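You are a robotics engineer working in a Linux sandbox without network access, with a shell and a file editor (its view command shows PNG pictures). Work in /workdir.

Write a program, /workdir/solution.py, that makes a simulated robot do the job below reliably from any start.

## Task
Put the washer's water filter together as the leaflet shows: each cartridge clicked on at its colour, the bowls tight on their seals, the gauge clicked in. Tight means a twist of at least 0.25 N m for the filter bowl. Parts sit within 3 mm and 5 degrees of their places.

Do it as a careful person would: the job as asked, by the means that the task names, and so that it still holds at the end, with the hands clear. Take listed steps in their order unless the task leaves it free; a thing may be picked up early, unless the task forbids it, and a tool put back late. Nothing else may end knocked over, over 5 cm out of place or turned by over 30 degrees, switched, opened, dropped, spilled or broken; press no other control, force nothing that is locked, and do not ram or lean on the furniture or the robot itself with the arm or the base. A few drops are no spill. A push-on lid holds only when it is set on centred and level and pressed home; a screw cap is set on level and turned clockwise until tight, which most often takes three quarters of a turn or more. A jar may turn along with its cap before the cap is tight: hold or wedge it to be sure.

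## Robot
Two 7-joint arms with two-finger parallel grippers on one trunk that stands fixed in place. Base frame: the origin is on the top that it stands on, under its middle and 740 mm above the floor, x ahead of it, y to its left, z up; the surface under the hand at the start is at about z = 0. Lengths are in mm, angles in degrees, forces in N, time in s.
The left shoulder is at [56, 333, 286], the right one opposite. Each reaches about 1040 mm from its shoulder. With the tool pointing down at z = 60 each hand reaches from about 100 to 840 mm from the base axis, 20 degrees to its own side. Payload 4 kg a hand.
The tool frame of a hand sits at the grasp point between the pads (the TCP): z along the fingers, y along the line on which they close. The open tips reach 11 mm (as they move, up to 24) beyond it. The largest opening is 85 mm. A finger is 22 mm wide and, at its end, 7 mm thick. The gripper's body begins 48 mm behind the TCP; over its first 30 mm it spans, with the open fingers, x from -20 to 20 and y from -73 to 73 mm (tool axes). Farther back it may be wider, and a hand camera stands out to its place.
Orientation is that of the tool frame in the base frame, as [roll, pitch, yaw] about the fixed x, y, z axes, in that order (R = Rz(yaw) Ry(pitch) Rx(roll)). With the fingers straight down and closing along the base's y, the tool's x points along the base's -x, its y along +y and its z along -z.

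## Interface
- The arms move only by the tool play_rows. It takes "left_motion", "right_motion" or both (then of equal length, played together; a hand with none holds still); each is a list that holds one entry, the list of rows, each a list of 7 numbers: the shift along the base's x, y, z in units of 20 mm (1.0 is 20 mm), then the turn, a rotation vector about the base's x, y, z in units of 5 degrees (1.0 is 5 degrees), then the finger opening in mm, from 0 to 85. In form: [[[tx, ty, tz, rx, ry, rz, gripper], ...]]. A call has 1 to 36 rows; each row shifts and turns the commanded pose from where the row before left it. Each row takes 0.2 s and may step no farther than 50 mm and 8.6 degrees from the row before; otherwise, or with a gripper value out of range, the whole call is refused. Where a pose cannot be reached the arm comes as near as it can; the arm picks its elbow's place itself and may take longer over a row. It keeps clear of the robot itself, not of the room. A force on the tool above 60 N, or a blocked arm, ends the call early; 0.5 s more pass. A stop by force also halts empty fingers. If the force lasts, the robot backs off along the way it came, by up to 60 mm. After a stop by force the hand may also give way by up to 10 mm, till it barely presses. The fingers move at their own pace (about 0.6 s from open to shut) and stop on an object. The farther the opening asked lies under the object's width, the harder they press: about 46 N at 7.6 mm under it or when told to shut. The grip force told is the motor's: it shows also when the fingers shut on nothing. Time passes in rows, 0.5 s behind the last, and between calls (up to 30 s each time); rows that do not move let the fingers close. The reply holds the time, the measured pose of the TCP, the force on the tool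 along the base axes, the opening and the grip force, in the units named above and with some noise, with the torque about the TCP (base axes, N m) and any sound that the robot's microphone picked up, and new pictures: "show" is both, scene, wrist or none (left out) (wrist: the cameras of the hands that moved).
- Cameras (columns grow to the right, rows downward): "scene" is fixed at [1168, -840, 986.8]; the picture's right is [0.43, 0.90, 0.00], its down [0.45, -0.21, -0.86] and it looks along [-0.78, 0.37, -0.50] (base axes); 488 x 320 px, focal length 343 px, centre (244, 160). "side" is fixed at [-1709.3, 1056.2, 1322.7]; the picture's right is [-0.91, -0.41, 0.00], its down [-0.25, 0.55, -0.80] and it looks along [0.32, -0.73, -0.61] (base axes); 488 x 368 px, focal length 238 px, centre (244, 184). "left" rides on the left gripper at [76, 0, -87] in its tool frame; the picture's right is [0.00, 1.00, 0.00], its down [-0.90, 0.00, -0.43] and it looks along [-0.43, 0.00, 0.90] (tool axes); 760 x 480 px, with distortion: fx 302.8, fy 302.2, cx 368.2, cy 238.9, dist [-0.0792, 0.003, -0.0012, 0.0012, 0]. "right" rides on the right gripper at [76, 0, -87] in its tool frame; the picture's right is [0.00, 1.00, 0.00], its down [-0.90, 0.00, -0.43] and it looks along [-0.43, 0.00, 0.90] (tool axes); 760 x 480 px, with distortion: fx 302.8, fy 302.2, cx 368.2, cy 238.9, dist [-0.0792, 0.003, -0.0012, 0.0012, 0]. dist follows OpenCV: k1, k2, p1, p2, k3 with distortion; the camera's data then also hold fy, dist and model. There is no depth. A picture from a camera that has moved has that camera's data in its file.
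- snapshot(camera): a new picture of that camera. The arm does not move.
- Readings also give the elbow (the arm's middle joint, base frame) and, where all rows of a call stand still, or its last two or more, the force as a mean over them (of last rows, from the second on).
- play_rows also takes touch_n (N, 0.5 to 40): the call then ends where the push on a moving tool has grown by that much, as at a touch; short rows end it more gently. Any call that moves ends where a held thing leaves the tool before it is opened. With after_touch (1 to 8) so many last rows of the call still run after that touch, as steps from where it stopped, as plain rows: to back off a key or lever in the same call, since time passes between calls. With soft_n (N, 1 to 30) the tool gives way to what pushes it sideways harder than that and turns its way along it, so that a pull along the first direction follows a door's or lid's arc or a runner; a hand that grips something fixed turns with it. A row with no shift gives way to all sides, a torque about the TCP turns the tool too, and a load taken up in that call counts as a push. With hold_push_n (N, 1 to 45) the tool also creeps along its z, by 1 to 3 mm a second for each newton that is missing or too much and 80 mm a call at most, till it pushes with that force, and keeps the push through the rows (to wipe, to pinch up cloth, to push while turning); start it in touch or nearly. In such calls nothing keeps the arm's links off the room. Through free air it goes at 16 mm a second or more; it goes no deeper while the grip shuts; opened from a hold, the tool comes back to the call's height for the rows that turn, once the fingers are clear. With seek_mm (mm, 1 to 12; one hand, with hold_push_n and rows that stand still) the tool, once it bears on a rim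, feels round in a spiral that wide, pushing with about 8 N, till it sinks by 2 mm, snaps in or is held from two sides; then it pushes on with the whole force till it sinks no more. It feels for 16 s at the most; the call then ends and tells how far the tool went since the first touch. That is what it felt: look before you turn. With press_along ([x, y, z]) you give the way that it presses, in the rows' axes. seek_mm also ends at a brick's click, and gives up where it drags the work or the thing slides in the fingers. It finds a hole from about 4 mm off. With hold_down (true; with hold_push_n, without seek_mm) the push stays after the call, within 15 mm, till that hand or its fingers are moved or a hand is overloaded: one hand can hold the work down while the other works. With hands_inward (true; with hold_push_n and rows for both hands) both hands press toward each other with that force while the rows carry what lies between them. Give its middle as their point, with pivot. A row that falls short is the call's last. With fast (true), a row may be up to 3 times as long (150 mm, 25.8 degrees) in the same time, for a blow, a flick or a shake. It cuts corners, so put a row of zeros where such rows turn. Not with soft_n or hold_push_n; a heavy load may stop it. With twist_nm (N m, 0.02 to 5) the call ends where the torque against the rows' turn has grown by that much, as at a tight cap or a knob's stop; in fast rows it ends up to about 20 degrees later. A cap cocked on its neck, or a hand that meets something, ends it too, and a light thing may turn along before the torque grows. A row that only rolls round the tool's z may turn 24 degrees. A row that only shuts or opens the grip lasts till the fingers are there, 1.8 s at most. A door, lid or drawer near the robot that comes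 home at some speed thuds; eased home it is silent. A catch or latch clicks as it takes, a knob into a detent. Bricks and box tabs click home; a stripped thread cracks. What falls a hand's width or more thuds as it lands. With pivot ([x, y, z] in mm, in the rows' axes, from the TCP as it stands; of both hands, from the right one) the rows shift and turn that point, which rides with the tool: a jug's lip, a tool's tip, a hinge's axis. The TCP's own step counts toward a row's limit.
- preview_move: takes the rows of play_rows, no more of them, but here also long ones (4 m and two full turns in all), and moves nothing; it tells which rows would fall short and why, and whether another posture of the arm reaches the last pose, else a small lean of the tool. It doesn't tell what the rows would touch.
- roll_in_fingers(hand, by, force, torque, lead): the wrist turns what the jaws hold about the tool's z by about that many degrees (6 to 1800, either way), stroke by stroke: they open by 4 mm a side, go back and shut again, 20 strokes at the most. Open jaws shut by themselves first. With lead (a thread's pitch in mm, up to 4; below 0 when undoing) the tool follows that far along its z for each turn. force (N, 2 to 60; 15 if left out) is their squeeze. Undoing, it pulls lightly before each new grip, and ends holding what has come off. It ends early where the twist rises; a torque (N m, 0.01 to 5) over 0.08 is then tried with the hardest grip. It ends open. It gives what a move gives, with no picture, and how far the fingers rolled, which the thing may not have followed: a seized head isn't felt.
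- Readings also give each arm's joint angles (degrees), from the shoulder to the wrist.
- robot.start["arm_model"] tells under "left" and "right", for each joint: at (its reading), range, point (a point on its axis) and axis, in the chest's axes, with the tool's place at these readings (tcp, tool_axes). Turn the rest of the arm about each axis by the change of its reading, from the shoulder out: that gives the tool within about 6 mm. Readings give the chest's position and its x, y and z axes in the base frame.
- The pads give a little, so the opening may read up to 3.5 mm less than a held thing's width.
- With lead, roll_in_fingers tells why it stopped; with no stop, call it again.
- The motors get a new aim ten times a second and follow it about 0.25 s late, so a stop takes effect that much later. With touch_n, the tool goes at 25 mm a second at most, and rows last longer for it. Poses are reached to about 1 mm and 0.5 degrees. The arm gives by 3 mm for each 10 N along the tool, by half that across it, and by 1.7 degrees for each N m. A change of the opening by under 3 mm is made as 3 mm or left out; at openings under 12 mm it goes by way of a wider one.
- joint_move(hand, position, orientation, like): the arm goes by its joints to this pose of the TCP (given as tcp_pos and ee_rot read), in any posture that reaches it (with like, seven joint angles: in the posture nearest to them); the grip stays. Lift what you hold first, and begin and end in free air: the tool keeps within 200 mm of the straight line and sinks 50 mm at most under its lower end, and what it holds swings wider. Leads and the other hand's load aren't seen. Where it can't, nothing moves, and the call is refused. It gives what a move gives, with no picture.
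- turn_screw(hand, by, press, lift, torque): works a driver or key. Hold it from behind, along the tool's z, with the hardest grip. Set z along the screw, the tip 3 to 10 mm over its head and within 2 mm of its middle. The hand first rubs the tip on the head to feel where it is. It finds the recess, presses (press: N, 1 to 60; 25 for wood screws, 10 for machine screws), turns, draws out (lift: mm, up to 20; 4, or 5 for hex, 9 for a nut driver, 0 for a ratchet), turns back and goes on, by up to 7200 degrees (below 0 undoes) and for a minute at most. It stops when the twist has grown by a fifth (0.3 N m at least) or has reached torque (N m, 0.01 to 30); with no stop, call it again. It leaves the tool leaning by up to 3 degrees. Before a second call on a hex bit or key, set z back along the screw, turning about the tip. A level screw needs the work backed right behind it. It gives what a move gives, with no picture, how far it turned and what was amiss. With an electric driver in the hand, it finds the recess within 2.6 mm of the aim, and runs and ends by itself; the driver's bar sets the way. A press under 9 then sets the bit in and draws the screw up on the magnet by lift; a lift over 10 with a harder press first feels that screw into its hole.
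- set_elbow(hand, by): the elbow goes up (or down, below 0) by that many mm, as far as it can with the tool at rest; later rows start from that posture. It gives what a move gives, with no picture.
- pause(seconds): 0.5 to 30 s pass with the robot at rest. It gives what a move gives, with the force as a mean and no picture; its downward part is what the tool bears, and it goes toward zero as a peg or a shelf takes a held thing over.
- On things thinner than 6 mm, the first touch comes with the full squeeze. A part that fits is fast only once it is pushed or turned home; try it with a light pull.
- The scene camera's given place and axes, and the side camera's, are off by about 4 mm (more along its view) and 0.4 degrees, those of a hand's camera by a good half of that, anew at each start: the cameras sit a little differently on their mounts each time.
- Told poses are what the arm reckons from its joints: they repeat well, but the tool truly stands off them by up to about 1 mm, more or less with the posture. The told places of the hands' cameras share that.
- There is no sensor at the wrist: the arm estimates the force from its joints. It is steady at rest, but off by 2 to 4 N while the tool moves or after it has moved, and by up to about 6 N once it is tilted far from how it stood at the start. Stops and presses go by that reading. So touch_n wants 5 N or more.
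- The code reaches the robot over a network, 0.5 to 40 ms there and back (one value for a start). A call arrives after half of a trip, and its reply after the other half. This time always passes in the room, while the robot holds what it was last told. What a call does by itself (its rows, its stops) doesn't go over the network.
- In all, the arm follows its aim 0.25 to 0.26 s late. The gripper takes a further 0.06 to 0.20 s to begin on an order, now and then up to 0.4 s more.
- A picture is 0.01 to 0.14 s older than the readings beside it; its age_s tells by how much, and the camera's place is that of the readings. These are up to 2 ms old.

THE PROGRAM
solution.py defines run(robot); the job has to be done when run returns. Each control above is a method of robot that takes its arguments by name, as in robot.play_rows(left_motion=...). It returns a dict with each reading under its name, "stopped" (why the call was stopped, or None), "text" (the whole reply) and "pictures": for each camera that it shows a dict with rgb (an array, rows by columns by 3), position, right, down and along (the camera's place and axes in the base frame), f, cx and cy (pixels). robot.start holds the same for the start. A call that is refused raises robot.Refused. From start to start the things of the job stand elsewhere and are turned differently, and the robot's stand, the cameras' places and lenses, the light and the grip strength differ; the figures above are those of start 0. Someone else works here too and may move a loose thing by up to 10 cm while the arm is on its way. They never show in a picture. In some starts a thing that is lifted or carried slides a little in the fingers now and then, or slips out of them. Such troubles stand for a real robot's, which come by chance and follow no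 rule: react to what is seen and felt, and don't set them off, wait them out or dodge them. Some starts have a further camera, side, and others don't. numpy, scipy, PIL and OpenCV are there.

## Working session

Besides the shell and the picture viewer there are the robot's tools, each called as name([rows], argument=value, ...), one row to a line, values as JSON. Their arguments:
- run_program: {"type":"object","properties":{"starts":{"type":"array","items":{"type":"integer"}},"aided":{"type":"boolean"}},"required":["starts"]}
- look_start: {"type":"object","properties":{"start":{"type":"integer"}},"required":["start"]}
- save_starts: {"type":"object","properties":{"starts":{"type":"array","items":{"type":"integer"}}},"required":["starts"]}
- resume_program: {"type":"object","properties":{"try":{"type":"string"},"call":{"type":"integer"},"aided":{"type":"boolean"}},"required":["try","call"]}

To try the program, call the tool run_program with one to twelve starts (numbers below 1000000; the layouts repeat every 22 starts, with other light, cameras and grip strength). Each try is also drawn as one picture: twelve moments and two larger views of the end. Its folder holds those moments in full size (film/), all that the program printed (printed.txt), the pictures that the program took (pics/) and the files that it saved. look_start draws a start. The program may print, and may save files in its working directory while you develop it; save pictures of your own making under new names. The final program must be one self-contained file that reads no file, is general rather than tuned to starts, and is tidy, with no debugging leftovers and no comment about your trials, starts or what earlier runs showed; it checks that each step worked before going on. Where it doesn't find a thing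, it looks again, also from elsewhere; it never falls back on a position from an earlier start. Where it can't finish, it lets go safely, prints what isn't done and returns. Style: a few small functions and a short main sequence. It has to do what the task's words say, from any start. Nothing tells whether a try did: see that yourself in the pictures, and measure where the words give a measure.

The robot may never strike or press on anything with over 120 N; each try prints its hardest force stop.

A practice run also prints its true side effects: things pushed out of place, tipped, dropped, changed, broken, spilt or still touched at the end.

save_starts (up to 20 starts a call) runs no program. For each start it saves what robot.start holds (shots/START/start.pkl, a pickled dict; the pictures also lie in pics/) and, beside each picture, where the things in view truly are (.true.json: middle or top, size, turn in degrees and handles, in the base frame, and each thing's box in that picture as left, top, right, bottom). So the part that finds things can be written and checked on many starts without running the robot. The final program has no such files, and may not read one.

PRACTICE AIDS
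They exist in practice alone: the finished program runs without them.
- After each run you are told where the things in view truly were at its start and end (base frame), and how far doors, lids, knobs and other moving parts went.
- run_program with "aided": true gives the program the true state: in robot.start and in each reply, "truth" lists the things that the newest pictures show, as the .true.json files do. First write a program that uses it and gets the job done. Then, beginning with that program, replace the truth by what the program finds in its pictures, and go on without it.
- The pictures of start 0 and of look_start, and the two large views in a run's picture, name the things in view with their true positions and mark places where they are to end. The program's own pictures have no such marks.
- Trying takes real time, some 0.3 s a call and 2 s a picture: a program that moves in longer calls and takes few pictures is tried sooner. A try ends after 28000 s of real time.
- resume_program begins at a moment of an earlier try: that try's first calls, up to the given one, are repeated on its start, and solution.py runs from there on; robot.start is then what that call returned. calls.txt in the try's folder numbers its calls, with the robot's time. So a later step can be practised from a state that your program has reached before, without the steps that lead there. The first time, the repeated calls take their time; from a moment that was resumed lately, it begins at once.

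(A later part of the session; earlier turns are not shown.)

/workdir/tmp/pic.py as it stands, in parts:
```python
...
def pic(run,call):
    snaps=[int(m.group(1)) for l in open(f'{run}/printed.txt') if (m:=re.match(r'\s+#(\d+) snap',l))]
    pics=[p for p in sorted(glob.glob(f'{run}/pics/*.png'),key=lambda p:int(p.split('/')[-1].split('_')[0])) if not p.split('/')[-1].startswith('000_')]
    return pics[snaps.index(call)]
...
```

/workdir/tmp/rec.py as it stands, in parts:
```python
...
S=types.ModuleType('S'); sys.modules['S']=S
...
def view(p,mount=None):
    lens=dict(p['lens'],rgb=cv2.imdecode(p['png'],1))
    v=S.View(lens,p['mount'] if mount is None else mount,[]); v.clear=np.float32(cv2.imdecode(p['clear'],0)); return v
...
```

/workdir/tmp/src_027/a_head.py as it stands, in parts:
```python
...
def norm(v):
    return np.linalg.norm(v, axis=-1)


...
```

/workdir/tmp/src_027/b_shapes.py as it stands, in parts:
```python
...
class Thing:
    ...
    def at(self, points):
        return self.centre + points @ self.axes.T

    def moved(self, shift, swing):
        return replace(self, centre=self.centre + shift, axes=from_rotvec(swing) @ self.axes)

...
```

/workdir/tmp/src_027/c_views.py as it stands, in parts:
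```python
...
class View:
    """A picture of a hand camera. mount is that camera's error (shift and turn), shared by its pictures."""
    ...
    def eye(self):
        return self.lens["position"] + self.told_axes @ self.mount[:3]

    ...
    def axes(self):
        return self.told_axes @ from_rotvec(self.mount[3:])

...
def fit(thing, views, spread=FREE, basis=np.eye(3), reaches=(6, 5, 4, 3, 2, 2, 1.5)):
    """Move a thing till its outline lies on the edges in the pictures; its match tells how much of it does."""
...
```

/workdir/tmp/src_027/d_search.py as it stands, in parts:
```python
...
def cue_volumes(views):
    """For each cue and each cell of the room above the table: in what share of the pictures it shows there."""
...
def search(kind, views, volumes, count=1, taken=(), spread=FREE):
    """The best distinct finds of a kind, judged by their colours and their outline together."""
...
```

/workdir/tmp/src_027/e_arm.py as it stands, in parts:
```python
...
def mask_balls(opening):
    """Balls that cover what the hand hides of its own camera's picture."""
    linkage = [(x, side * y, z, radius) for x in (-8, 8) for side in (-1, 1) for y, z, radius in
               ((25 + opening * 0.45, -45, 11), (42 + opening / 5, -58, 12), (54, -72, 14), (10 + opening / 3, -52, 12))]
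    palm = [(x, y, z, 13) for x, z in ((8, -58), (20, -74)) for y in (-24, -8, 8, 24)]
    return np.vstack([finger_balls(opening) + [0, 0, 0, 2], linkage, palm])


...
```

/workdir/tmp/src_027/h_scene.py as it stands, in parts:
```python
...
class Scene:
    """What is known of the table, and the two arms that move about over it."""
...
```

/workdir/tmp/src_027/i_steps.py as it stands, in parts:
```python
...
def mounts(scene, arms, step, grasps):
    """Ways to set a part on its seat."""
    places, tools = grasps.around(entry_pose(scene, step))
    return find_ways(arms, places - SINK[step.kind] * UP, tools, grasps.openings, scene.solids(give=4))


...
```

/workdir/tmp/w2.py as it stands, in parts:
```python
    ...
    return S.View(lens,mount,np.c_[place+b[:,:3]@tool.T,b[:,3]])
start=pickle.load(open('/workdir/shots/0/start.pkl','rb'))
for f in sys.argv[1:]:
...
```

```bash
cd /workdir && cat > tmp/first.py <<'E'
from rec import *
import json,re,os
CAM=np.array([[0,1,0],[-.9,0,-.43],[-.43,0,.9]]).T; u,_,v=np.linalg.svd(CAM); CAM=u@v
START=pickle.load(open('/workdir/shots/0/start.pkl','rb'))
class Rb: start=START
def load(f,mount,w=85):
    lens=json.load(open(f.replace('.png','.json'))); lens['position']=np.array(lens['position']); lens['rgb']=cv2.imread(f)[...,::-1]
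    tool=np.array([lens['right'],lens['down'],lens['along']]).T@CAM.T; place=lens['position']-tool@S.CAMERA_AT; b=S.mask_balls(w)
    v=S.View(lens,mount,np.c_[place+b[:,:3]@tool.T,b[:,3]]); v.place,v.tool=place,tool; return v
def first(run):
    """scene and the views of a run's first survey"""
    sc=S.Scene(Rb); mounts={a.side:a.mount for a in sc.arms}; views=[]; right=False
    for f in sorted(glob.glob(f'{run}/pics/*.png'),key=lambda p:int(p.split('/')[-1].split('_')[0])):
        if '/000_' in f: continue
        side=f[:-4].split('_')[-1]; v=load(f,mounts[side])
        if v.place[2]<240 or (right and side=='left'): break
        right=side=='right'; views.append(v)
    sc.views=views; sc.surveys=1
    return sc,views
def later(f):
    r=pickle.load(open(f,'rb')); ms={}
    return r,[view(p,ms.setdefault(p['side'],p['mount'])) for p in r['views']]
E
cat > tmp/w4.py <<'E'
from first import *
import time
sp=np.array((8,40,1e-3,1e-3,1e-3,3))
for run in sys.argv[1:]:
    if run.endswith('pkl'): r,views=later(run)
    else: sc,views=first(run)
    vol=S.cue_volumes(views); l=S.search('leaflet',views,vol,taken=[S.TABLE_END],spread=sp)[0]; t0=time.time()
    slid=sorted([S.fit(l.moved(s*l.axes[:,1],np.zeros(3)),views,sp,reaches=(6,3,1.5)) for s in range(-300,301,12)],key=lambda t:-t.match)
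    best=slid[0]; sec=next(t for t in slid if S.norm(t.centre-best.centre)>20)
    print(run[8:],len(views),l.at(np.array([99.5,0,0]))[:2],'%.2f'%l.match,'| best',(best.centre-l.centre)[1].round(),'%.2f'%best.match,'| second',(sec.centre-best.centre)[1].round(),'%.2f'%sec.match,'%.1fs'%(time.time()-t0),flush=True)
E
cd tmp; timeout 570 python3 w4.py ../runs/027_start1[1-5] ../runs/024_start{23,28,31,32,47} ../runs/023_start{2,5,7,30} ../runs/027_start13/rec_0{170,282,317,389}_survey.pkl
```

```text
027_start11 12 [572.3 -79.9] 0.72 | best 0.0 0.66 | second -70.0 0.66 1.0s
027_start12 12 [ 569.  -108.6] 0.67 | best -0.0 0.69 | second -110.0 0.61 1.1s
027_start13 12 [ 539.  -283.4] 0.59 | best 206.0 0.71 | second 22.0 0.65 1.0s
027_start14 12 [543.3  16.6] 0.70 | best -0.0 0.68 | second 23.0 0.59 1.1s
027_start15 12 [583.4 -42.3] 0.68 | best -0.0 0.67 | second -47.0 0.64 1.0s
024_start23 12 [ 551.2 -391.3] 0.53 | best 254.0 0.60 | second -62.0 0.51 1.0s
024_start28 11 [575.    7.3] 0.61 | best -34.0 0.65 | second 34.0 0.60 0.9s
024_start31 12 [ 582.4 -162.7] 0.68 | best 0.0 0.67 | second 25.0 0.54 0.9s
024_start32 12 [550.6  57.3] 0.58 | best -0.0 0.58 | second -109.0 0.49 0.9s
024_start47 12 [559.9  65.6] 0.65 | best -34.0 0.73 | second 21.0 0.67 1.0s
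023_start2 12 [576.4 -12. ] 0.56 | best -1.0 0.53 | second -107.0 0.51 1.1s
023_start5 12 [568.7 -50.2] 0.67 | best -0.0 0.65 | second -68.0 0.57 1.1s
023_start7 12 [ 539.5 -265. ] 0.51 | best 212.0 0.63 | second -35.0 0.55 1.1s
023_start30 12 [546.6   6.7] 0.50 | best 0.0 0.50 | second -103.0 0.42 1.1s
027_start13/rec_0170_survey.pkl 12 [543.7  23.4] 0.77 | best -96.0 0.87 | second -108.0 0.81 1.1s
027_start13/rec_0282_survey.pkl 12 [544.2  40.7] 0.74 | best -112.0 0.86 | second -110.0 0.78 1.0s
027_start13/rec_0317_survey.pkl 12 [542.2 -71.1] 0.87 | best 0.0 0.86 | second -110.0 0.81 1.1s
027_start13/rec_0389_survey.pkl 11 [544.2  40.5] 0.73 | best -111.0 0.84 | second -110.0 0.77 0.9s
```

```bash
cd /workdir && wc -l src/*.py && cat src/a_head.py src/b_shapes.py src/c_views.py
```

```text
  124 src/a_head.py
  157 src/b_shapes.py
  124 src/c_views.py
  191 src/d_search.py
  145 src/e_arm.py
  179 src/f_motion.py
  134 src/g_plan.py
  190 src/h_scene.py
  111 src/i_steps.py
  318 src/j_main.py
 1673 total
"""Assemble the water filter: seals, cartridges, bowls and gauge, in the leaflet's order.

Lengths are in mm and angles in degrees, all in the robot's base frame unless said otherwise.
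"""
from contextlib import suppress
from copy import copy
from dataclasses import dataclass, replace
from itertools import chain, product

import cv2
import numpy as np
from scipy import ndimage
from scipy.sparse.csgraph import dijkstra
from scipy.spatial.distance import cdist
from scipy.spatial.transform import Rotation

X, Y, UP = np.eye(3)


class Setback(Exception):
    """A step did not work; the scene has to be looked at again."""


# ---------------------------------------------------------------- geometry

def norm(v):
    return np.linalg.norm(v, axis=-1)


def unit(v):
    v = np.asarray(v, float)
    return v / np.maximum(norm(v), 1e-9)[..., None]


def dot(a, b):
    return np.einsum("...i,...i", a, b)


def apply(turns, v):
    return np.einsum("...ij,...j->...i", turns, v)


def flipped(turns):
    return np.swapaxes(turns, -1, -2)


def turn(axis, degrees):
    """Rotation matrices about one axis, for any array of angles."""
    cross = np.cross(np.eye(3), axis)
    angle = np.radians(degrees)[..., None, None]
    return np.eye(3) + np.sin(angle) * cross + (1 - np.cos(angle)) * (cross @ cross)


def rotvec(turns):
    return Rotation.from_matrix(turns.reshape(-1, 3, 3)).as_rotvec(degrees=True).reshape(turns.shape[:-1])


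def from_rotvec(v):
    return Rotation.from_rotvec(v, degrees=True).as_matrix()


def frame(z, y):
    """Frames with the given z axis and a y axis as near to the given one as can be."""
    z, y = np.broadcast_arrays(unit(z), y)
    x = unit(np.cross(y, z))
    return np.stack([x, np.cross(z, x), z], -1)


def frame_about(z):
    return frame(z, Y if abs(z[1]) < 0.8 else X)


def heading(degrees):
    return turn(UP, degrees) @ X


def angle_between(a, b):
    return np.degrees(np.arccos(np.clip(dot(unit(a), unit(b)), -1, 1)))


@dataclass
class Box:
    centre: np.ndarray
    axes: np.ndarray
    half: tuple

    def distance(self, points):
        out = np.abs((points - self.centre) @ self.axes) - self.half
        return norm(np.maximum(out, 0)) + np.minimum(out.max(-1), 0)


@dataclass
class Cylinder:
    centre: np.ndarray
    axis: np.ndarray
    radius: float
    half: float

    def distance(self, points):
        offset = points - self.centre
        along = offset @ self.axis
        side = np.sqrt(np.maximum(dot(offset, offset) - along ** 2, 0)) - self.radius
        end = np.abs(along) - self.half
        return np.hypot(np.maximum(side, 0), np.maximum(end, 0)) + np.minimum(np.maximum(side, end), 0)


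@dataclass
class Rod:
    start: np.ndarray
    end: np.ndarray
    radius: float

    def distance(self, points):
        span, offset = self.end - self.start, points - self.start
        share = np.clip(offset @ span / (span @ span), 0, 1)
        return norm(offset - share[..., None] * span) - self.radius


def clearance(points, radii, solids):
    """Least gap between a set of balls (last but one axis) and the solids or the table."""
    gap = points[..., 2]
    for solid in solids:
        gap = np.minimum(gap, solid.distance(points))
    return (gap - radii).min(-1)


# ---------------------------------------------------------------- the things, each in its own frame
# A part's z axis points up when it is fitted. The head's origin lies on the table under its middle neck.

CARTRIDGES = ("sediment", "carbon", "resin")
SIZES = {"ring": (27.5, 2), "bowl": (27, 45), "gauge": (19, 16.5), **dict.fromkeys(CARTRIDGES, (16, 39))}
NECKS = np.array([[-85.0, 0, 0], [0, 0, 0], [85, 0, 0]])
PORT = np.array([-42.5, -75, 0])
LABEL = np.array([0, -40, 36.0])
BLOCK_TOP, NECK_TOP, SPIGOT_TOP, PORT_TOP, RAIL_TOP = 36, 52, 60, 24, 17
PAGE = turn(Y, -60)

# Weights on log RGB that make a material brighter than what is around it; ANY takes every contrast.
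RED, YELLOW, BLUE, LIGHT, ANY = np.array([[1, -1.6, 0.6], [0.3, 0.7, -1], [-1, 0, 1], [0.6, 0.3, 0.1], [0, 0, 0]])


@dataclass(eq=False)
class Thing:
    kind: str
    centre: np.ndarray
    axes: np.ndarray
    match: float = 0
    directed: bool = False

    @property
    def axis(self):
        return self.axes[:, 2]

    @property
    def lies(self):
        return abs(self.axis[2]) < 0.9

    @property
    def foot(self):
        """The middle of the end that goes onto the head."""
        return self.centre - SIZES[self.kind][1] * self.axis

    @property
    def lowest(self):
        radius, half = SIZES[self.kind]
        rims = [(4.8, -half), (radius, 1), (radius, 16)] if self.kind == "gauge" else [(radius, -half), (radius, half)]
        return self.centre[2] + min(along * self.axis[2] - out * norm(self.axis[:2]) for out, along in rims)

    def at(self, points):
        return self.centre + points @ self.axes.T

    def moved(self, shift, swing):
        return replace(self, centre=self.centre + shift, axes=from_rotvec(swing) @ self.axes)

    def reversed(self):
        return replace(self, axes=self.axes * [1, -1, -1])

    def box(self, centre, half):
        return Box(self.at(np.array(centre, float)), self.axes, half)

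    def solid(self, give=0):
        return Cylinder(self.centre, self.axis, *np.subtract(SIZES[self.kind], give))

    def balls(self):
        radius, half = SIZES[self.kind]
        if self.kind == "ring":
            return np.c_[self.at(25 * spokes(12)), np.full(12, 6)]
        return np.c_[self.at(np.linspace(-1, 1, 4)[:, None] * (half - radius / 2) * UP), np.full(4, radius + 3)]


def spokes(count):
    return heading(np.arange(count) * 360 / count)


def lattice(xs, ys, zs):
    return np.array(list(product(xs, ys, zs)), float)


def edge(points, outward, along, tone, keep=slice(None)):
    """Rows of point, outward direction, tangent and tone that describe a visible edge."""
    return np.hstack(np.broadcast_arrays(points, outward, along, tone))[keep]


def circle(centre, radius, tone, count=24, keep=slice(None)):
    out = spokes(count)
    return edge(centre + radius * out, out, np.cross(UP, out), tone, keep)


def rectangle(centre, half_x, half_y, tone, spacing=12):
    sides = []
    for out, along, reach, span in ((X, Y, half_x, half_y), (Y, X, half_y, half_x)):
        steps = np.linspace(-0.85, 0.85, max(int(2 * span / spacing), 2))[:, None] * span * along
        sides += [edge(centre + sign * reach * out + steps, sign * out, along, tone) for sign in (1, -1)]
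    return np.vstack(sides)


def silhouette(eye, radius, low, high, tone, ends):
    """The outline of a cylinder about the z axis as seen from the eye; ends tells how far each rim is rounded."""
    edges, out, away = [np.empty((0, 12))], spokes(28), np.hypot(*eye[:2])
    if away > radius:
        heights = np.linspace(low + 2 + ends.get(-1, 0), high - 2 - ends.get(1, 0), int((high - low) / 6) + 2)[:, None] * UP
        for side in heading(np.degrees(np.arctan2(eye[1], eye[0]) + np.arccos(radius / away) * np.array([1, -1]))):
            edges.append(edge(radius * side + heights, side, UP, tone))
    for end, fillet in ends.items():
        core = (radius - fillet) * out + ((high if end > 0 else low) - end * fillet) * UP
        side = unit(np.cross(np.cross(UP, out), eye - core))
        side *= np.sign(dot(side, out))[:, None]
        edges.append(edge(core + fillet * side, side, np.cross(UP, out), tone, end * side[:, 2] > 0))
    return np.vstack(edges)


def head_outline(eye):
    edges = [circle(PORT + PORT_TOP * UP, 5.8, -LIGHT, 12), rectangle(np.array([0, -29.5, 3]), 135, 70, ANY, 20)]
    edges[1] = edges[1][edges[1][:, 1] < -75]
    block = rectangle(np.array([0, -8.0, BLOCK_TOP]), 120, 41, BLUE, 16)
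    edges.append(block[(dot(eye - block[:, :3], block[:, 3:6]) < 0) & (block[:, 1] < -20)])
    for neck in NECKS:
        far = spokes(20) @ unit((eye - neck) * [1, 1, 0]) < -0.1
        edges += [rectangle(neck + LABEL, 26, 6, -BLUE, 8), circle(neck + 51 * UP, 22.7, LIGHT, 20, far),
                  circle(neck + 51 * UP, 19, -LIGHT, 20)]
    return np.vstack(edges)


def outline(kind, eye):
    """The edges by which a thing is measured, as seen from the eye."""
    if kind == "head":
        return head_outline(eye)
    if kind == "leaflet":
        page = rectangle(np.array([152.0, 0, 0]), 146, 209, ANY, 12)
        return (page[page[:, 0] < 150].reshape(-1, 4, 3) @ PAGE.T * [[1], [1], [1], [0]]).reshape(-1, 12)
    if kind == "ring":
        out = spokes(32)
        across = unit(np.cross(np.cross(UP, out), eye - 25.5 * out))
        return np.vstack([edge(25.5 * out + 2 * side, side, np.cross(UP, out), RED) for side in (across, -across)])
    if kind == "bowl":
        return np.vstack([silhouette(eye, 27.3, -45, -29.5, BLUE, {-1: 0, 1: 0}), silhouette(eye, 26.5, -29, 45, -LIGHT, {1: 5.5})])
    if kind == "gauge":
        dial = circle(16.5 * UP, 17.3, LIGHT, keep=slice(24 * (eye[2] > 0.2 * norm(eye))))
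        stem = silhouette(eye, 4.8, -16.5, -3, YELLOW, {-1: 0})
        return np.vstack([silhouette(eye, 19.3, 1, 16, ANY, {-1: 0, 1: 1}), dial, stem[:len(stem) * (eye[2] < 0.4 * norm(eye))]])
    return silhouette(eye, 16.3, -38.7, 38.7, {"sediment": ANY, "carbon": -LIGHT, "resin": YELLOW}[kind], {-1: 1.5, 1: 1.5})


def head_solids(head):
    necks = [Cylinder(head.at(neck), UP, radius, top) for neck in NECKS for radius, top in ((22.7, NECK_TOP), (6, SPIGOT_TOP))]
    return necks + [head.box((0, -8, 0), (120, 41, BLOCK_TOP)), head.box((0, -29.5, 0), (135, 70, 4)),
                    head.box((0, 0, 0), (138, 11, 30)), head.box(PORT, (11, 11, PORT_TOP))]


def leaflet_solids(leaflet):
    page = Box(leaflet.at(PAGE @ [150, 0, -20]), leaflet.axes @ PAGE, (155, 216, 20))
    return [page, leaflet.box((142, 0, 70), (57, 216, 70))]


def span(low, high):
    return Box(np.add(low, high) / 2, np.eye(3), np.subtract(high, low) / 2)


def ironing_solids(table_side):
    """The ironing board and its iron, which stand just beyond the table's left side."""
    return [span((-800, table_side + 8, -100), (370, 1100, 140)), span((40, table_side + 55, 0), (245, 1100, 295))]


# ---------------------------------------------------------------- measuring in pictures

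class View:
    """A picture of a hand camera. mount is that camera's error (shift and turn), shared by its pictures."""

    def __init__(self, picture, mount, hand):
        self.lens, self.mount = picture, mount
        u, _, v = np.linalg.svd([picture["right"], picture["down"], picture["along"]])
        self.told_axes = (u @ v).T
        self.tones = np.log(cv2.GaussianBlur(np.float32(picture["rgb"]), (0, 0), 0.7) + 4)
        self.clear = np.zeros(self.tones.shape[:2], np.float32)
        self.clear[3:-3, 3:-3] = 1
        self.clear = self.without(hand).clear

    def without(self, balls):
        """The same view with all that these balls hide left out."""
        view, shell = copy(self), unit(lattice(*[(-2, -1, 1, 2)] * 3))
        view.clear = self.clear.copy()
        for ball in balls:
            points = ball[:3] + ball[3] * shell
            if (unit(points - self.eye) @ self.axes[:, 2] > 0.25).all():
                cv2.fillConvexPoly(view.clear, cv2.convexHull(np.int32(self.project(points))), 0)
        return view

    @property
    def eye(self):
        return self.lens["position"] + self.told_axes @ self.mount[:3]

    @property
    def axes(self):
        return self.told_axes @ from_rotvec(self.mount[3:])

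    def project(self, points):
        lens, local = self.lens, (points - self.eye.astype(points.dtype)) @ self.axes.astype(points.dtype)
        x, y = (np.clip(local[..., i] / np.maximum(local[..., 2], 1), -1.9, 1.9) for i in (0, 1))
        k1, k2, p1, p2, k3 = map(float, lens.get("dist", np.zeros(5)))
        r = x * x + y * y
        gain = 1 + r * (k1 + r * (k2 + r * k3))
        u = lens["f"] * (x * gain + 2 * p1 * x * y + p2 * (r + 2 * x * x)) + lens["cx"]
        v = lens.get("fy", lens["f"]) * (y * gain + p1 * (r + 2 * y * y) + 2 * p2 * x * y) + lens["cy"]
        return np.stack([np.where(local[..., 2] > 1, u, -99), v], -1)

    def look_up(self, image, points):
        return sample(image, self.project(points))


def sample(image, pixels, method=cv2.INTER_LINEAR):
    grid = np.float32(pixels).reshape(len(pixels), -1, 2)
    return cv2.remap(image, grid, None, method).reshape(pixels.shape[:-1] + image.shape[2:])


def trace(thing, view, reach):
    """Follow a thing's outline in a picture, up to reach mm to either side.

    Gives the points in view, how each moves across its edge (pixels per mm), how far off its edge
    was found (pixels) and how distinct that is (0 to 1).
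    """
    edges = outline(thing.kind, (view.eye - thing.centre) @ thing.axes)
    points, outward, along = thing.at(edges[:, :3]), edges[:, 3:6] @ thing.axes.T, edges[:, 6:9] @ thing.axes.T
    pixels = view.project(points)
    rates = (view.project(points[:, None] + 0.1 * np.eye(3)) - pixels[:, None]) / 0.1
    normal = unit(apply(flipped(rates), along)[:, ::-1] * [1, -1])
    normal *= np.sign(dot(apply(rates, normal), outward))[:, None]
    steps = np.linspace(-1, 1, 33)
    offsets = steps * np.maximum(reach * view.lens["f"] / norm(points - view.eye), 2.5)[:, None]
    inner, outer = (sample(view.tones, pixels[:, None] + (offsets + side)[..., None] * normal[:, None], cv2.INTER_CUBIC)
                    for side in (-0.8, 0.8))
    tones = edges[:, None, 9:]
    contrast = np.where(tones.any(-1), dot(inner - outer, tones), 0.6 * norm(inner - outer))
    contrast *= sample(view.clear, pixels[:, None] + offsets[..., None] * normal[:, None])
    best = (np.sqrt(np.maximum(contrast, 0)) * np.exp(-steps ** 2 / 2)).argmax(1)
    rows, seen = np.arange(len(best)), sample(view.clear, pixels) > 0.99
    distinct = np.clip(contrast[rows, best] / 0.06 - 0.3, 0, 1)
    return points[seen], apply(rates, normal)[seen], offsets[rows, best][seen], distinct[seen]


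def leverage(points, rates, pivot):
    return np.c_[rates, np.radians(np.cross(points - pivot, rates))]


def robust_step(rates, misses, weights, scale, spread, so_far):
    """Least squares that discounts outliers and keeps so_far plus the step within its spread."""
    stiffness, step = 1 / np.square(spread), np.zeros(len(so_far))
    for _ in range(6):
        trust = rates.T * weights / (1 + ((misses - rates @ step) / scale) ** 2)
        step = np.linalg.solve(trust @ rates + np.diag(stiffness), trust @ misses - stiffness * so_far)
    return step


FREE, FLAT = (10, 10, 10, 10, 10, 10), (10, 10, 1e-3, 1e-3, 1e-3, 10)


def fit(thing, views, spread=FREE, basis=np.eye(3), reaches=(6, 5, 4, 3, 2, 2, 1.5)):
    """Move a thing till its outline lies on the edges in the pictures; its match tells how much of it does."""
    moved, basis = np.zeros(6), np.kron(np.eye(2), basis)
    for reach in reaches:
        points, rates, misses, distinct = map(np.concatenate, zip(*(trace(thing, view, reach) for view in views)))
        scale = np.maximum(0.3 * reach * norm(rates), 0.6)
        step = robust_step(leverage(points, rates, thing.centre) @ basis, misses, distinct, scale, spread, moved)
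        thing, moved = thing.moved(*(basis @ step).reshape(2, 3)), moved + step
    hits = distinct * (np.abs(misses) < np.maximum(norm(rates), 1))
    return replace(thing, match=hits.sum() / max(len(hits), 24))


def calibrate(head, views, mounts):
    """Find the head's pose together with the errors of the cameras' mounts, which are corrected in place."""
    spread = np.r_[FLAT, np.tile([2, 2, 4, 0.3, 0.3, 0.3], len(mounts))]
    for mount in mounts:
        mount[:] = 0
    for reach in (7, 6, 5, 4, 3, 2, 2, 1.5, 1.5):
        rows = []
        for view in views:
            points, rates, misses, distinct = trace(head, view, reach)
            own = -leverage(points, rates, view.eye) @ np.kron(np.eye(2), view.axes)
            rows.append(np.c_[leverage(points, rates, head.centre),
                              np.hstack([own * (mount is view.mount) for mount in mounts]), misses, distinct])
        rows = np.vstack(rows)
        step = robust_step(rows[:, :-2], *rows[:, -2:].T, 0.35 * reach, spread, np.r_[np.zeros(6), np.ravel(mounts)])
        head = head.moved(step[:3], step[3:6])
        for mount, change in zip(mounts, step[6:].reshape(-1, 6)):
            mount += change
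    return fit(head, views, FLAT, reaches=(1.5,))
```

```bash
cd /workdir && cat src/d_search.py src/h_scene.py
```

```text
# ---------------------------------------------------------------- finding things

CELL = 4
CORNER, CELLS = np.array([20.0, -760, 0]), (170, 356, 32)
CUES = ("red", "yellow", "wood", "dark", "white", "blue", "tint", "edges")


def ramp(value, low, high):
    return np.clip((value - low) / (high - low), 0, 1)


def table_tone(views):
    """The table's colour in one camera's pictures; all other colours are judged against it."""
    spots = lattice(range(100, 450, 10), range(-500, 450, 10), [0])
    tones = np.vstack([view.look_up(view.tones, spots)[view.look_up(view.clear, spots) == 1] for view in views])
    return np.median(tones - tones[:, 1:2], 0) + np.median(tones[:, 1])


def cue_maps(view, table):
    tones = view.tones - table
    light = tones[..., 1]
    warm, cool = tones[..., 0] - light, tones[..., 2] - light
    colour = np.hypot(warm - 0.05, cool)
    bright = cv2.morphologyEx(tones[..., 0] - 2 * np.maximum(colour - 0.1, 0), cv2.MORPH_TOPHAT, np.ones((71, 71)))
    tint = cv2.morphologyEx(tones[..., 0], cv2.MORPH_BLACKHAT, np.ones((101, 101)))
    slope = np.hypot(*np.gradient(light))
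    return np.dstack([ramp(tones @ RED, 0.15, 0.45), ramp(tones @ YELLOW, 0.45, 0.75), ramp(warm - cool, 0.2, 0.4),
                      ramp(-light - 1.5 * colour, 0.3, 0.65),
                      ramp(bright, 0.05, 0.3) * ramp(colour, 0.25, 0.12) * ramp(light, -0.1, 0.2),
                      ramp(tones @ BLUE, 0.2, 0.5), ramp(tint, 0.1, 0.3), cv2.blur(ramp(slope, 0.015, 0.05), (3, 3))])


def cell_points():
    return np.float32(CORNER + CELL * np.moveaxis(np.indices(CELLS, np.float32), 0, -1))


def cue_volumes(views):
    """For each cue and each cell of the room above the table: in what share of the pictures it shows there."""
    points, total = cell_points(), np.zeros(CELLS + (len(CUES) + 1,), np.float32)
    for view in views:
        table = table_tone([other for other in views if other.mount is view.mount])
        maps = np.float32(np.dstack([cue_maps(view, table), np.ones_like(view.clear)]) * view.clear[..., None])
        total += view.look_up(maps, points)
    return {cue: total[..., i] / np.maximum(total[..., -1], 3) for i, cue in enumerate(CUES)}


def tube(radius, heights, count=8):
    return np.vstack([radius * spokes(count) + height * UP for height in heights])


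def lying(step):
    return frame(heading(np.arange(0, 360, step)), UP)


def patterns(kind):
    """How a thing shows in the volumes: its stances, their heights and (cue, weight, points) terms."""
    upright = np.eye(3)[None]
    if kind == "head":
        body = np.vstack([lattice((-116, -42, 42, 116), (-28, -12, 12, 27), [36]), NECKS + [0, -28, 36]])
        rest = np.vstack([lattice((-128, 128), (-40, 25), [36]), lattice(range(-100, 101, 40), (-58, 46), [36]),
                          NECKS + LABEL + 14 * X, NECKS + LABEL - 14 * X])
        return [(turn(UP, np.arange(0, 360, 3)), (0, 0), [("blue", 1, body), ("blue", -1, rest),
                                                          ("wood", 0.2, PORT + tube(7, [22], 4))])]
    if kind == "leaflet":
        page, beside = (lattice((6, 30, 60, 90), ys, [0]) @ PAGE.T for ys in ((-190, -150, 150, 190), (-260, -230, 230, 260)))
        return [(turn(UP, np.arange(-36, 37, 2)), (0, 0),
                 [("edges", 1, outline(kind, UP)[::2, :3]), ("edges", -0.5, lattice([-12], range(-200, 201, 50), [0])),
                  ("edges", 0.5, page), ("edges", -1, beside)])]
    if kind == "ring":
        tilted = frame(UP + np.vstack([[0, 0, 0], 0.35 * spokes(6), 0.9 * spokes(8)]), Y)
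        return [(tilted, (0, 60), [("red", 1, tube(25.5, [0], 16)), ("red", -0.5, tube(14, [0])), ("red", -0.5, tube(36, [0]))])]
    if kind == "gauge":
        leaning = frame(UP + 1.3 * spokes(12), UP)
        dial = [("white", 1, tube(10, [15])), ("white", -1, tube(26, [15], 12))]
        stem = [("yellow", 1, tube(2, (-12, -6, 0), 3)), ("yellow", -1, tube(14, (-10, 9))), ("tint", 0.3, tube(13, [9]))]
        return [(np.vstack([upright, leaning]), (12, 60), dial), (upright * [1, -1, -1], (16, 28), stem),
                *((stances, (16, 56), stem) for stances in np.split(lying(15), 8))]
    cue, (radius, half) = {"sediment": "white", "carbon": "dark", "resin": "yellow", "bowl": "tint"}[kind], SIZES[kind]
    along = np.linspace(7 - half, half - 7, 5)
    flanks = np.vstack([lattice((-radius - 9, radius + 9), [0], along), lattice((-8, 8), [0], (-half - 11, half + 11))])
    body = [(cue, 1, lattice((7 - radius, radius - 7), [0], along)), (cue, -1, flanks)]
    standing = (upright, (half, half + 50), [(cue, 1, tube(radius - 7, along[::2], 4)), (cue, -1, tube(radius + 10, along[::2], 6))])
    if kind != "bowl":
        return [standing, (lying(12)[:15], (radius, radius + 50), body)]
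    collar = [("blue", 1, tube(26, [-38], 12)), ("blue", -0.5, tube(24, (-58, -18), 6))]
    return [standing] + [(lying(12), (24, 76), collar + [(cue, share * weight, points) for _, weight, points in body])
                         for share in (0.3, 1.5)]


def match_pattern(volumes, stances, heights, terms):
    """For each place on the table: the best score of the pattern, and its stance and height."""
    pad = int(max(norm(points).max() for _, _, points in terms) / CELL) + 2
    padded = {cue: np.pad(np.moveaxis(volumes[cue], 2, 0), pad, "edge") for cue, _, _ in terms}
    low, high = np.array(heights) // CELL

    def mean(volume, points):
        cells = np.int32(np.round(points / CELL)) + pad
        return sum(volume[z + low:z + high + 1, x:x + CELLS[0], y:y + CELLS[1]] for x, y, z in cells) / len(cells)

    best, chosen, level = np.zeros((3,) + CELLS[:2])
    for index, stance in enumerate(stances):
        score = sum(weight * mean(padded[cue], points @ stance.T) for cue, weight, points in terms)
        better = score.max(0) > best
        best[better], chosen[better], level[better] = score[:, better].max(0), index, score[:, better].argmax(0) + low
    return best, np.int32(chosen), level


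def candidates(kind, volumes, taken):
    """The likeliest poses of a thing outside of the taken solids; match holds the pattern's score."""
    found, count = [], 3 + (45 if kind in SIZES else 3) // len(patterns(kind))
    for stances, heights, terms in patterns(kind):
        best, chosen, level = match_pattern(volumes, stances, heights, terms)
        peaks = np.argwhere((best == ndimage.maximum_filter(best, 7)) & (best > 0.12))
        things = [Thing(kind, CORNER + CELL * np.array([x, y, level[x, y]]), stances[chosen[x, y]], best[x, y]) for x, y in peaks]
        things = [thing for thing in things if all(solid.distance(thing.centre) > 0 for solid in taken)]
        found += sorted(things, key=lambda thing: -thing.match)[:count]
    return found


def refine(thing, views, spread, tries, basis=np.eye(3)):
    """Fit again from nearby poses, as one fit may stop at the wrong edges."""
    rng = np.random.default_rng(0)
    for jolt in rng.normal(size=(tries, 6)) * spread * 0.6:
        other = fit(thing.moved(basis @ jolt[:3], basis @ jolt[3:]), views, spread, basis)
        thing = max(thing, other, key=lambda one: one.match)
    return thing


def search(kind, views, volumes, count=1, taken=(), spread=FREE):
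    """The best distinct finds of a kind, judged by their colours and their outline together."""
    def merit(score, thing):
        return thing.match + 0.2 * score + (min(thing.lowest + 4, 0) / 20 if kind in SIZES else 0)

    rough = [(guess.match, fit(guess, views, spread)) for guess in candidates(kind, volumes, taken)]
    rough = sorted(rough, key=lambda pair: -merit(*pair))[:3 * count + 1]
    fine, found = [(score, refine(thing, views, spread, 5)) for score, thing in rough], []
    for _, thing in sorted(fine, key=lambda pair: -merit(*pair)):
        if all(norm(thing.centre - other.centre) > 30 and norm(thing.foot - other.foot) > 25 for other in found):
            found.append(thing)
        if len(found) == count:
            break
    return found


def mean_tone(points, views):
    """The log RGB of a patch in each picture that shows all of it."""
    return np.array([view.look_up(view.tones, points).mean(0) for view in views if view.look_up(view.clear, points).min() == 1])


def label_order(head, views):
    """The kind of cartridge for each neck, by the colours of the labels: orange, white and black."""
    patches = [head.at(neck + LABEL + lattice(range(-24, 25, 4), (-4, 0, 4), [0])) for neck in NECKS]
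    tones = np.array([np.median(mean_tone(patch, views), 0) for patch in patches])
    orange = (tones @ YELLOW).argmax()
    white = np.where(np.arange(3) == orange, -np.inf, tones @ LIGHT).argmax()
    return ["resin" if i == orange else "sediment" if i == white else "carbon" for i in range(3)]


def hole_shade(cartridge, views):
    """How much darker the middle of the end that goes down is than its rim, or None where no picture tells."""
    shades = []
    for view in views:
        if angle_between(view.eye - cartridge.foot, -cartridge.axis) < 68:
            rim, middle = (mean_tone(cartridge.at(tube(radius, [-39], 12)), [view]) for radius in (11.5, 2.5))
            if len(rim) and len(middle):
                shades.append((rim - middle)[0] @ LIGHT)
    return np.median(shades) if shades else None


def table_sides(volumes):
    """Where the table ends on the right and on the left."""
    lines, ys = volumes["edges"][20:-20, :, 0].mean(0), CORNER[1] + CELL * np.arange(CELLS[1])
    return [ys[(lines * (side * ys > 420)).argmax()] for side in (-1, 1)]


def laundry(volumes, taken):
    """The heap of blue cloth on the table, as the widest drum that fits into it."""
    spots = cell_points()[:, :, 5]
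    cloth = (volumes["blue"][:, :, 5] > 0.4) & (clearance(spots[..., None, :] + 40 * UP, 0, taken) > 10)
    room = CELL * ndimage.distance_transform_edt(np.pad(ndimage.binary_closing(cloth, iterations=2), 1))[1:-1, 1:-1]
    widest = np.unravel_index(room.argmax(), room.shape)
    return [Cylinder(spots[widest] * [1, 1, 0], UP, room.max(), 90)] if room.max() > 55 else []


def clearings(volumes, taken):
    """Spots on the table with nothing but bare table around them."""
    busy = (volumes["edges"][:, :, 0] > 0.45) | (volumes["wood"][:, :, 2] > 0.4) | (volumes["blue"][:, :, 2] > 0.4)
    room, spots = CELL * ndimage.distance_transform_edt(~busy)[::8, ::8], cell_points()[::8, ::8, 0]
    return np.float64(spots[(room > 48) & (clearance(spots[..., None, :] + 99 * UP, 0, taken) > 70) & (spots[..., 0] < 560)])


# ---------------------------------------------------------------- the scene

UNSURVEYED = [span((0, -700, -30), (600, 700, 130)), span((530, -700, 0), (730, 700, 270))]
TABLE_END = span((590, -900, -99), (900, 900, 99))
LOW_THINGS = span((60, -700, -30), (700, 700, 85))
OUTLOOKS = {"left": [(300, 400, 0), (290, 230, 0), (250, 50, 0), (330, 50, 180), (350, 230, 180), (350, 400, 180)],
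            "right": [(290, -480, 0), (280, -300, 0), (250, -110, 0), (330, -110, 180), (350, -300, 180), (350, -480, 180)]}
LEAST_MATCH = {"head": 0.5, "leaflet": 0.55, "ring": 0.5, "bowl": 0.5, "gauge": 0.62, **dict.fromkeys(CARTRIDGES, 0.6)}
SEAT_HEIGHT = {"ring": 38, "bowl": 85, "gauge": 29.5, **dict.fromkeys(CARTRIDGES, 75)}


@dataclass(eq=False)
class Step:
    kind: str
    spot: np.ndarray
    placed: bool = False
    clicked: bool = False
    done: bool = False

    def seat(self, head, above=0):
        return Thing(self.kind, head.at(self.spot) + (SEAT_HEIGHT[self.kind] + above) * UP, head.axes)


class Scene:
    """What is known of the table, and the two arms that move about over it."""

    def __init__(self, robot):
        self.arms = [Arm(robot, side) for side in OUTLOOKS]
        self.rng, self.surveys = np.random.default_rng(0), 0
        self.head, self.views, self.loose, self.phases, self.last_way = None, [], [], [], None
        self.table_sides, self.leaflets, self.standing, self.cloth = (-800, 460), [], UNSURVEYED, []
        self.rails, self.stirred = np.zeros(3), False

    def room(self):
        return MAST + [DRYING_RACK] + ironing_solids(self.table_sides[1]) + [arm.chain.column for arm in self.arms]

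    def solids(self, without=None, give=0):
        """Everything that is in the way. Loose parts and cloth may be brushed by so many mm."""
        fitted = [step.seat(self.head, 0 if step.done else 4).solid() for phase in self.phases for step in phase
                  if step.placed and step is not without]
        loose = [part.solid(give) for part in self.loose if part is not without]
        cloth = [replace(heap, radius=heap.radius - 4 * give) for heap in self.cloth]
        return self.room() + self.standing + (head_solids(self.head) if self.head else []) + fitted + loose + cloth

    def open_steps(self):
        return next(filter(None, ([step for step in phase if not step.done] for phase in self.phases)), [])

    def undone(self):
        return [step.kind for phase in self.phases for step in phase if not step.done] if self.phases else ["everything"]

    def other(self, arm):
        return self.arms[arm is self.arms[0]]

    def travel(self, arm, goal):
        """A held part is carried low and over the table."""
        other, (right, left) = self.other(arm), self.table_sides
        bounds = [(120, right + 100, 0), (500, left - 100, 300)] if arm.held else [(50, -700, 0), (560, 640, 430)]
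        arm.parked = False
        arm.travel(goal, arm.foreign(self.solids()) + [LOW_THINGS] + other.chain.rods(other.joints), np.array(bounds), self.rng)

    def park(self, arm, rods=()):
        """Take an arm to its own side, away from the rods and the other arm, with its elbow low if the rack is there."""
        other, outward = self.other(arm), np.sign(arm.chain.shoulder[1])
        spots = lattice((-40, 120, 280, 400, 480), outward * np.array([400, 480, 560, 630]), (220, 290, 380))
        joints = arm.chain.postures(np.repeat(spots, 4, 0), np.tile(SPINS[::6] @ DOWN, (len(spots), 1, 1)))[1]
        room = arm.chain.clearance(joints, arm.foreign(self.solids()), body_balls(85))
        gap = clearance(*arm.chain.balls(joints, WRIST_BALLS), [*rods, *other.chain.rods(other.joints)])
        ducked = arm.chain.forward(joints)[0][:, 3, 2] < DRYING_RACK.centre[2] - DRYING_RACK.half[2] - 85
        costs = 100 * np.exp(-gap / 40) + 200 * np.exp(-room / 12) + 25 * np.exp(-arm.chain.slack(joints) / 8)
        costs += norm((joints - arm.joints) * JOINT_WEIGHTS) / 25 - 12 * ducked * (outward > 0)
        self.travel(arm, joints[costs.argmin()])
        arm.parked = True

    def go(self, way):
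        """Bring the way's arm to where it hovers, with the other arm out of its way."""
        self.last_way, other, rods = way, self.other(way.arm), way.arm.chain.rods(way.hover)
        if not other.parked or clearance(*other.chain.balls(other.joints, WRIST_BALLS), rods) < 60:
            self.park(other, rods)
        if way.opening != way.arm.opening and not way.arm.held:
            way.arm.grip(way.opening)
        self.travel(way.arm, way.hover)
        way.arm.up = way_up(way.tool)
        return way.arm

    def uncovered(self, head, views, held=None):
        """The pictures without the parts that hide the head."""
        covers = [step.seat(head, 4) for phase in self.phases[1:] for step in phase if step.placed]
        balls = [ball for thing in covers + ([held] if held and held.kind != "ring" else []) for ball in thing.balls()]
        return [view.without(balls) for view in views]

    def find_head(self, views, volumes):
        heads = search("head", views, volumes, spread=FLAT)
        if not self.phases:
            return [calibrate(head, views, [arm.mount for arm in self.arms]) for head in heads]
        heads = [(head, self.uncovered(head, views)) for head in heads + [self.head]]
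        return [refine(fit(head, bare, FLAT), bare, FLAT, 3) for head, bare in heads]

    def measure_head(self, views, held=None):
        """Follow the head, which is loose and may have shifted."""
        views = self.uncovered(self.head, views, held)
        head = fit(self.head, views, (3, 3, 1e-3, 1e-3, 1e-3, 1), reaches=(4, 3, 2, 2, 1.5))
        if head.match < 0.7:
            shifted = refine(head, views, np.array((10, 10, 1e-3, 1e-3, 1e-3, 3)), 12)
            head = shifted if shifted.match > max(head.match + 0.2, 0.75) else head
        if head.match > 0.55:
            self.head = head
        elif head.match < 0.3 and sum(len(trace(head, view, 2)[0]) for view in views) > 70:
            raise Setback("the head is not where it was")

    def look_round(self):
        """Pictures of the whole table; every further round takes them from other places."""
        self.standing, self.loose, self.views, self.stirred = UNSURVEYED + self.around_leaflet(), [], [], False
        for arm in self.arms:
            for x, y, yaw in OUTLOOKS[arm.side] + self.rng.uniform(-1, 1, (6, 3)) * [45, 60, 30] * (self.surveys > 0):
                places, tools = np.array([[[x, y, 250], [x + 40, y, 280]]]), np.array([[turn(UP, yaw) @ DOWN] * 2])
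                for way in find_ways([arm], places, tools, [85], self.solids(), rise=0).values():
                    self.views.append(self.go(way).view())
        self.surveys += 1

    def around_leaflet(self):
        return [solid for leaflet in self.leaflets for solid in leaflet_solids(leaflet)]

    def find_leaflet(self, views, volumes):
        """The arms keep away from every place where the leaflet has been seen."""
        for leaflet in search("leaflet", views, volumes, taken=[TABLE_END], spread=(8, 40, 1e-3, 1e-3, 1e-3, 3)):
            if leaflet.match > LEAST_MATCH["leaflet"] and all(norm(leaflet.centre - old.centre) > 25 for old in self.leaflets):
                self.leaflets.append(leaflet)
        if self.leaflets:
            self.standing = self.around_leaflet()
        elif self.surveys < 3:
            raise Setback("the leaflet was not found")

    def survey(self):
        self.look_round()
        self.read_table(self.views)

    def read_table(self, views):
        volumes = cue_volumes(views)
        head = max(self.find_head(views, volumes), key=lambda head: head.match, default=None)
        if not head or head.match < LEAST_MATCH["head"]:
            raise Setback("the head was not found")
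        if not self.phases:
            volumes = cue_volumes(views)
            self.table_sides = table_sides(volumes)
            self.phases = [[Step(kind, neck) for kind, neck in zip(kinds, NECKS)]
                           for kinds in (["ring"] * 3, label_order(head, views), ["bowl"] * 3)] + [[Step("gauge", PORT)]]
        self.head = head
        self.find_leaflet(views, volumes)
        beyond = [span((-900, self.table_sides[1], -99), (900, 2000, 900)), span((-900, -2000, -99), (900, self.table_sides[0], 900))]
        self.cloth = laundry(volumes, self.standing + [head.box((0, 0, 0), (150, 70, 99))]) or self.cloth
        self.clearings = clearings(volumes, beyond)
        self.find_parts(views, volumes, beyond)
        row = [part.centre for part in self.loose if on_rails(part)]
        if len(row) > 1 and not self.rails.any():
            self.rails = unit(row[1] - row[0])

    def find_parts(self, views, volumes, beyond):
        """Look for all parts that are still wanted. One that is on its seat already counts as placed."""
        steps = [step for phase in self.phases for step in phase]
        for kind in dict.fromkeys(step.kind for step in steps if not step.placed):
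            wanted = [step for step in steps if step.kind == kind and not step.placed]
            taken = [step.seat(self.head).solid(-15) for step in steps if step.kind == kind and step.placed]
            taken += self.room() + self.standing + self.cloth + beyond + head_solids(self.head) * (kind != "ring")
            for part in search(kind, views, volumes, len(wanted), taken):
                seats = [step for step in wanted if step in self.open_steps() and stands_on(part, step.seat(self.head))]
                if part.match > LEAST_MATCH[kind] and seats:
                    seats[0].placed = True
                elif part.match > LEAST_MATCH[kind]:
                    self.loose.append(levelled(part))


def on_rails(part):
    return part.kind == "ring" and part.axis[2] > 0.99 and abs(part.lowest - RAIL_TOP) < 3


def stands_on(part, seat):
    if part.kind == "ring":
        return norm(part.centre - seat.centre) < 22
    return norm(part.centre - seat.centre) < 13 and abs(part.axis[2]) > 0.98


def levelled(part):
    """A part that nearly lies or stands on its support does so exactly; a ring has no wrong way up."""
    part = part.reversed() if part.kind == "ring" and part.axis[2] < 0 else part
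    for axis in (UP, -UP, unit(part.axis * [1, 1, 0])):
        if angle_between(part.axis, axis) < (6 if axis[2] else 3.5) and axis.any():
            return replace(part, axes=frame(axis, part.axes[:, 1]))
    return part
```

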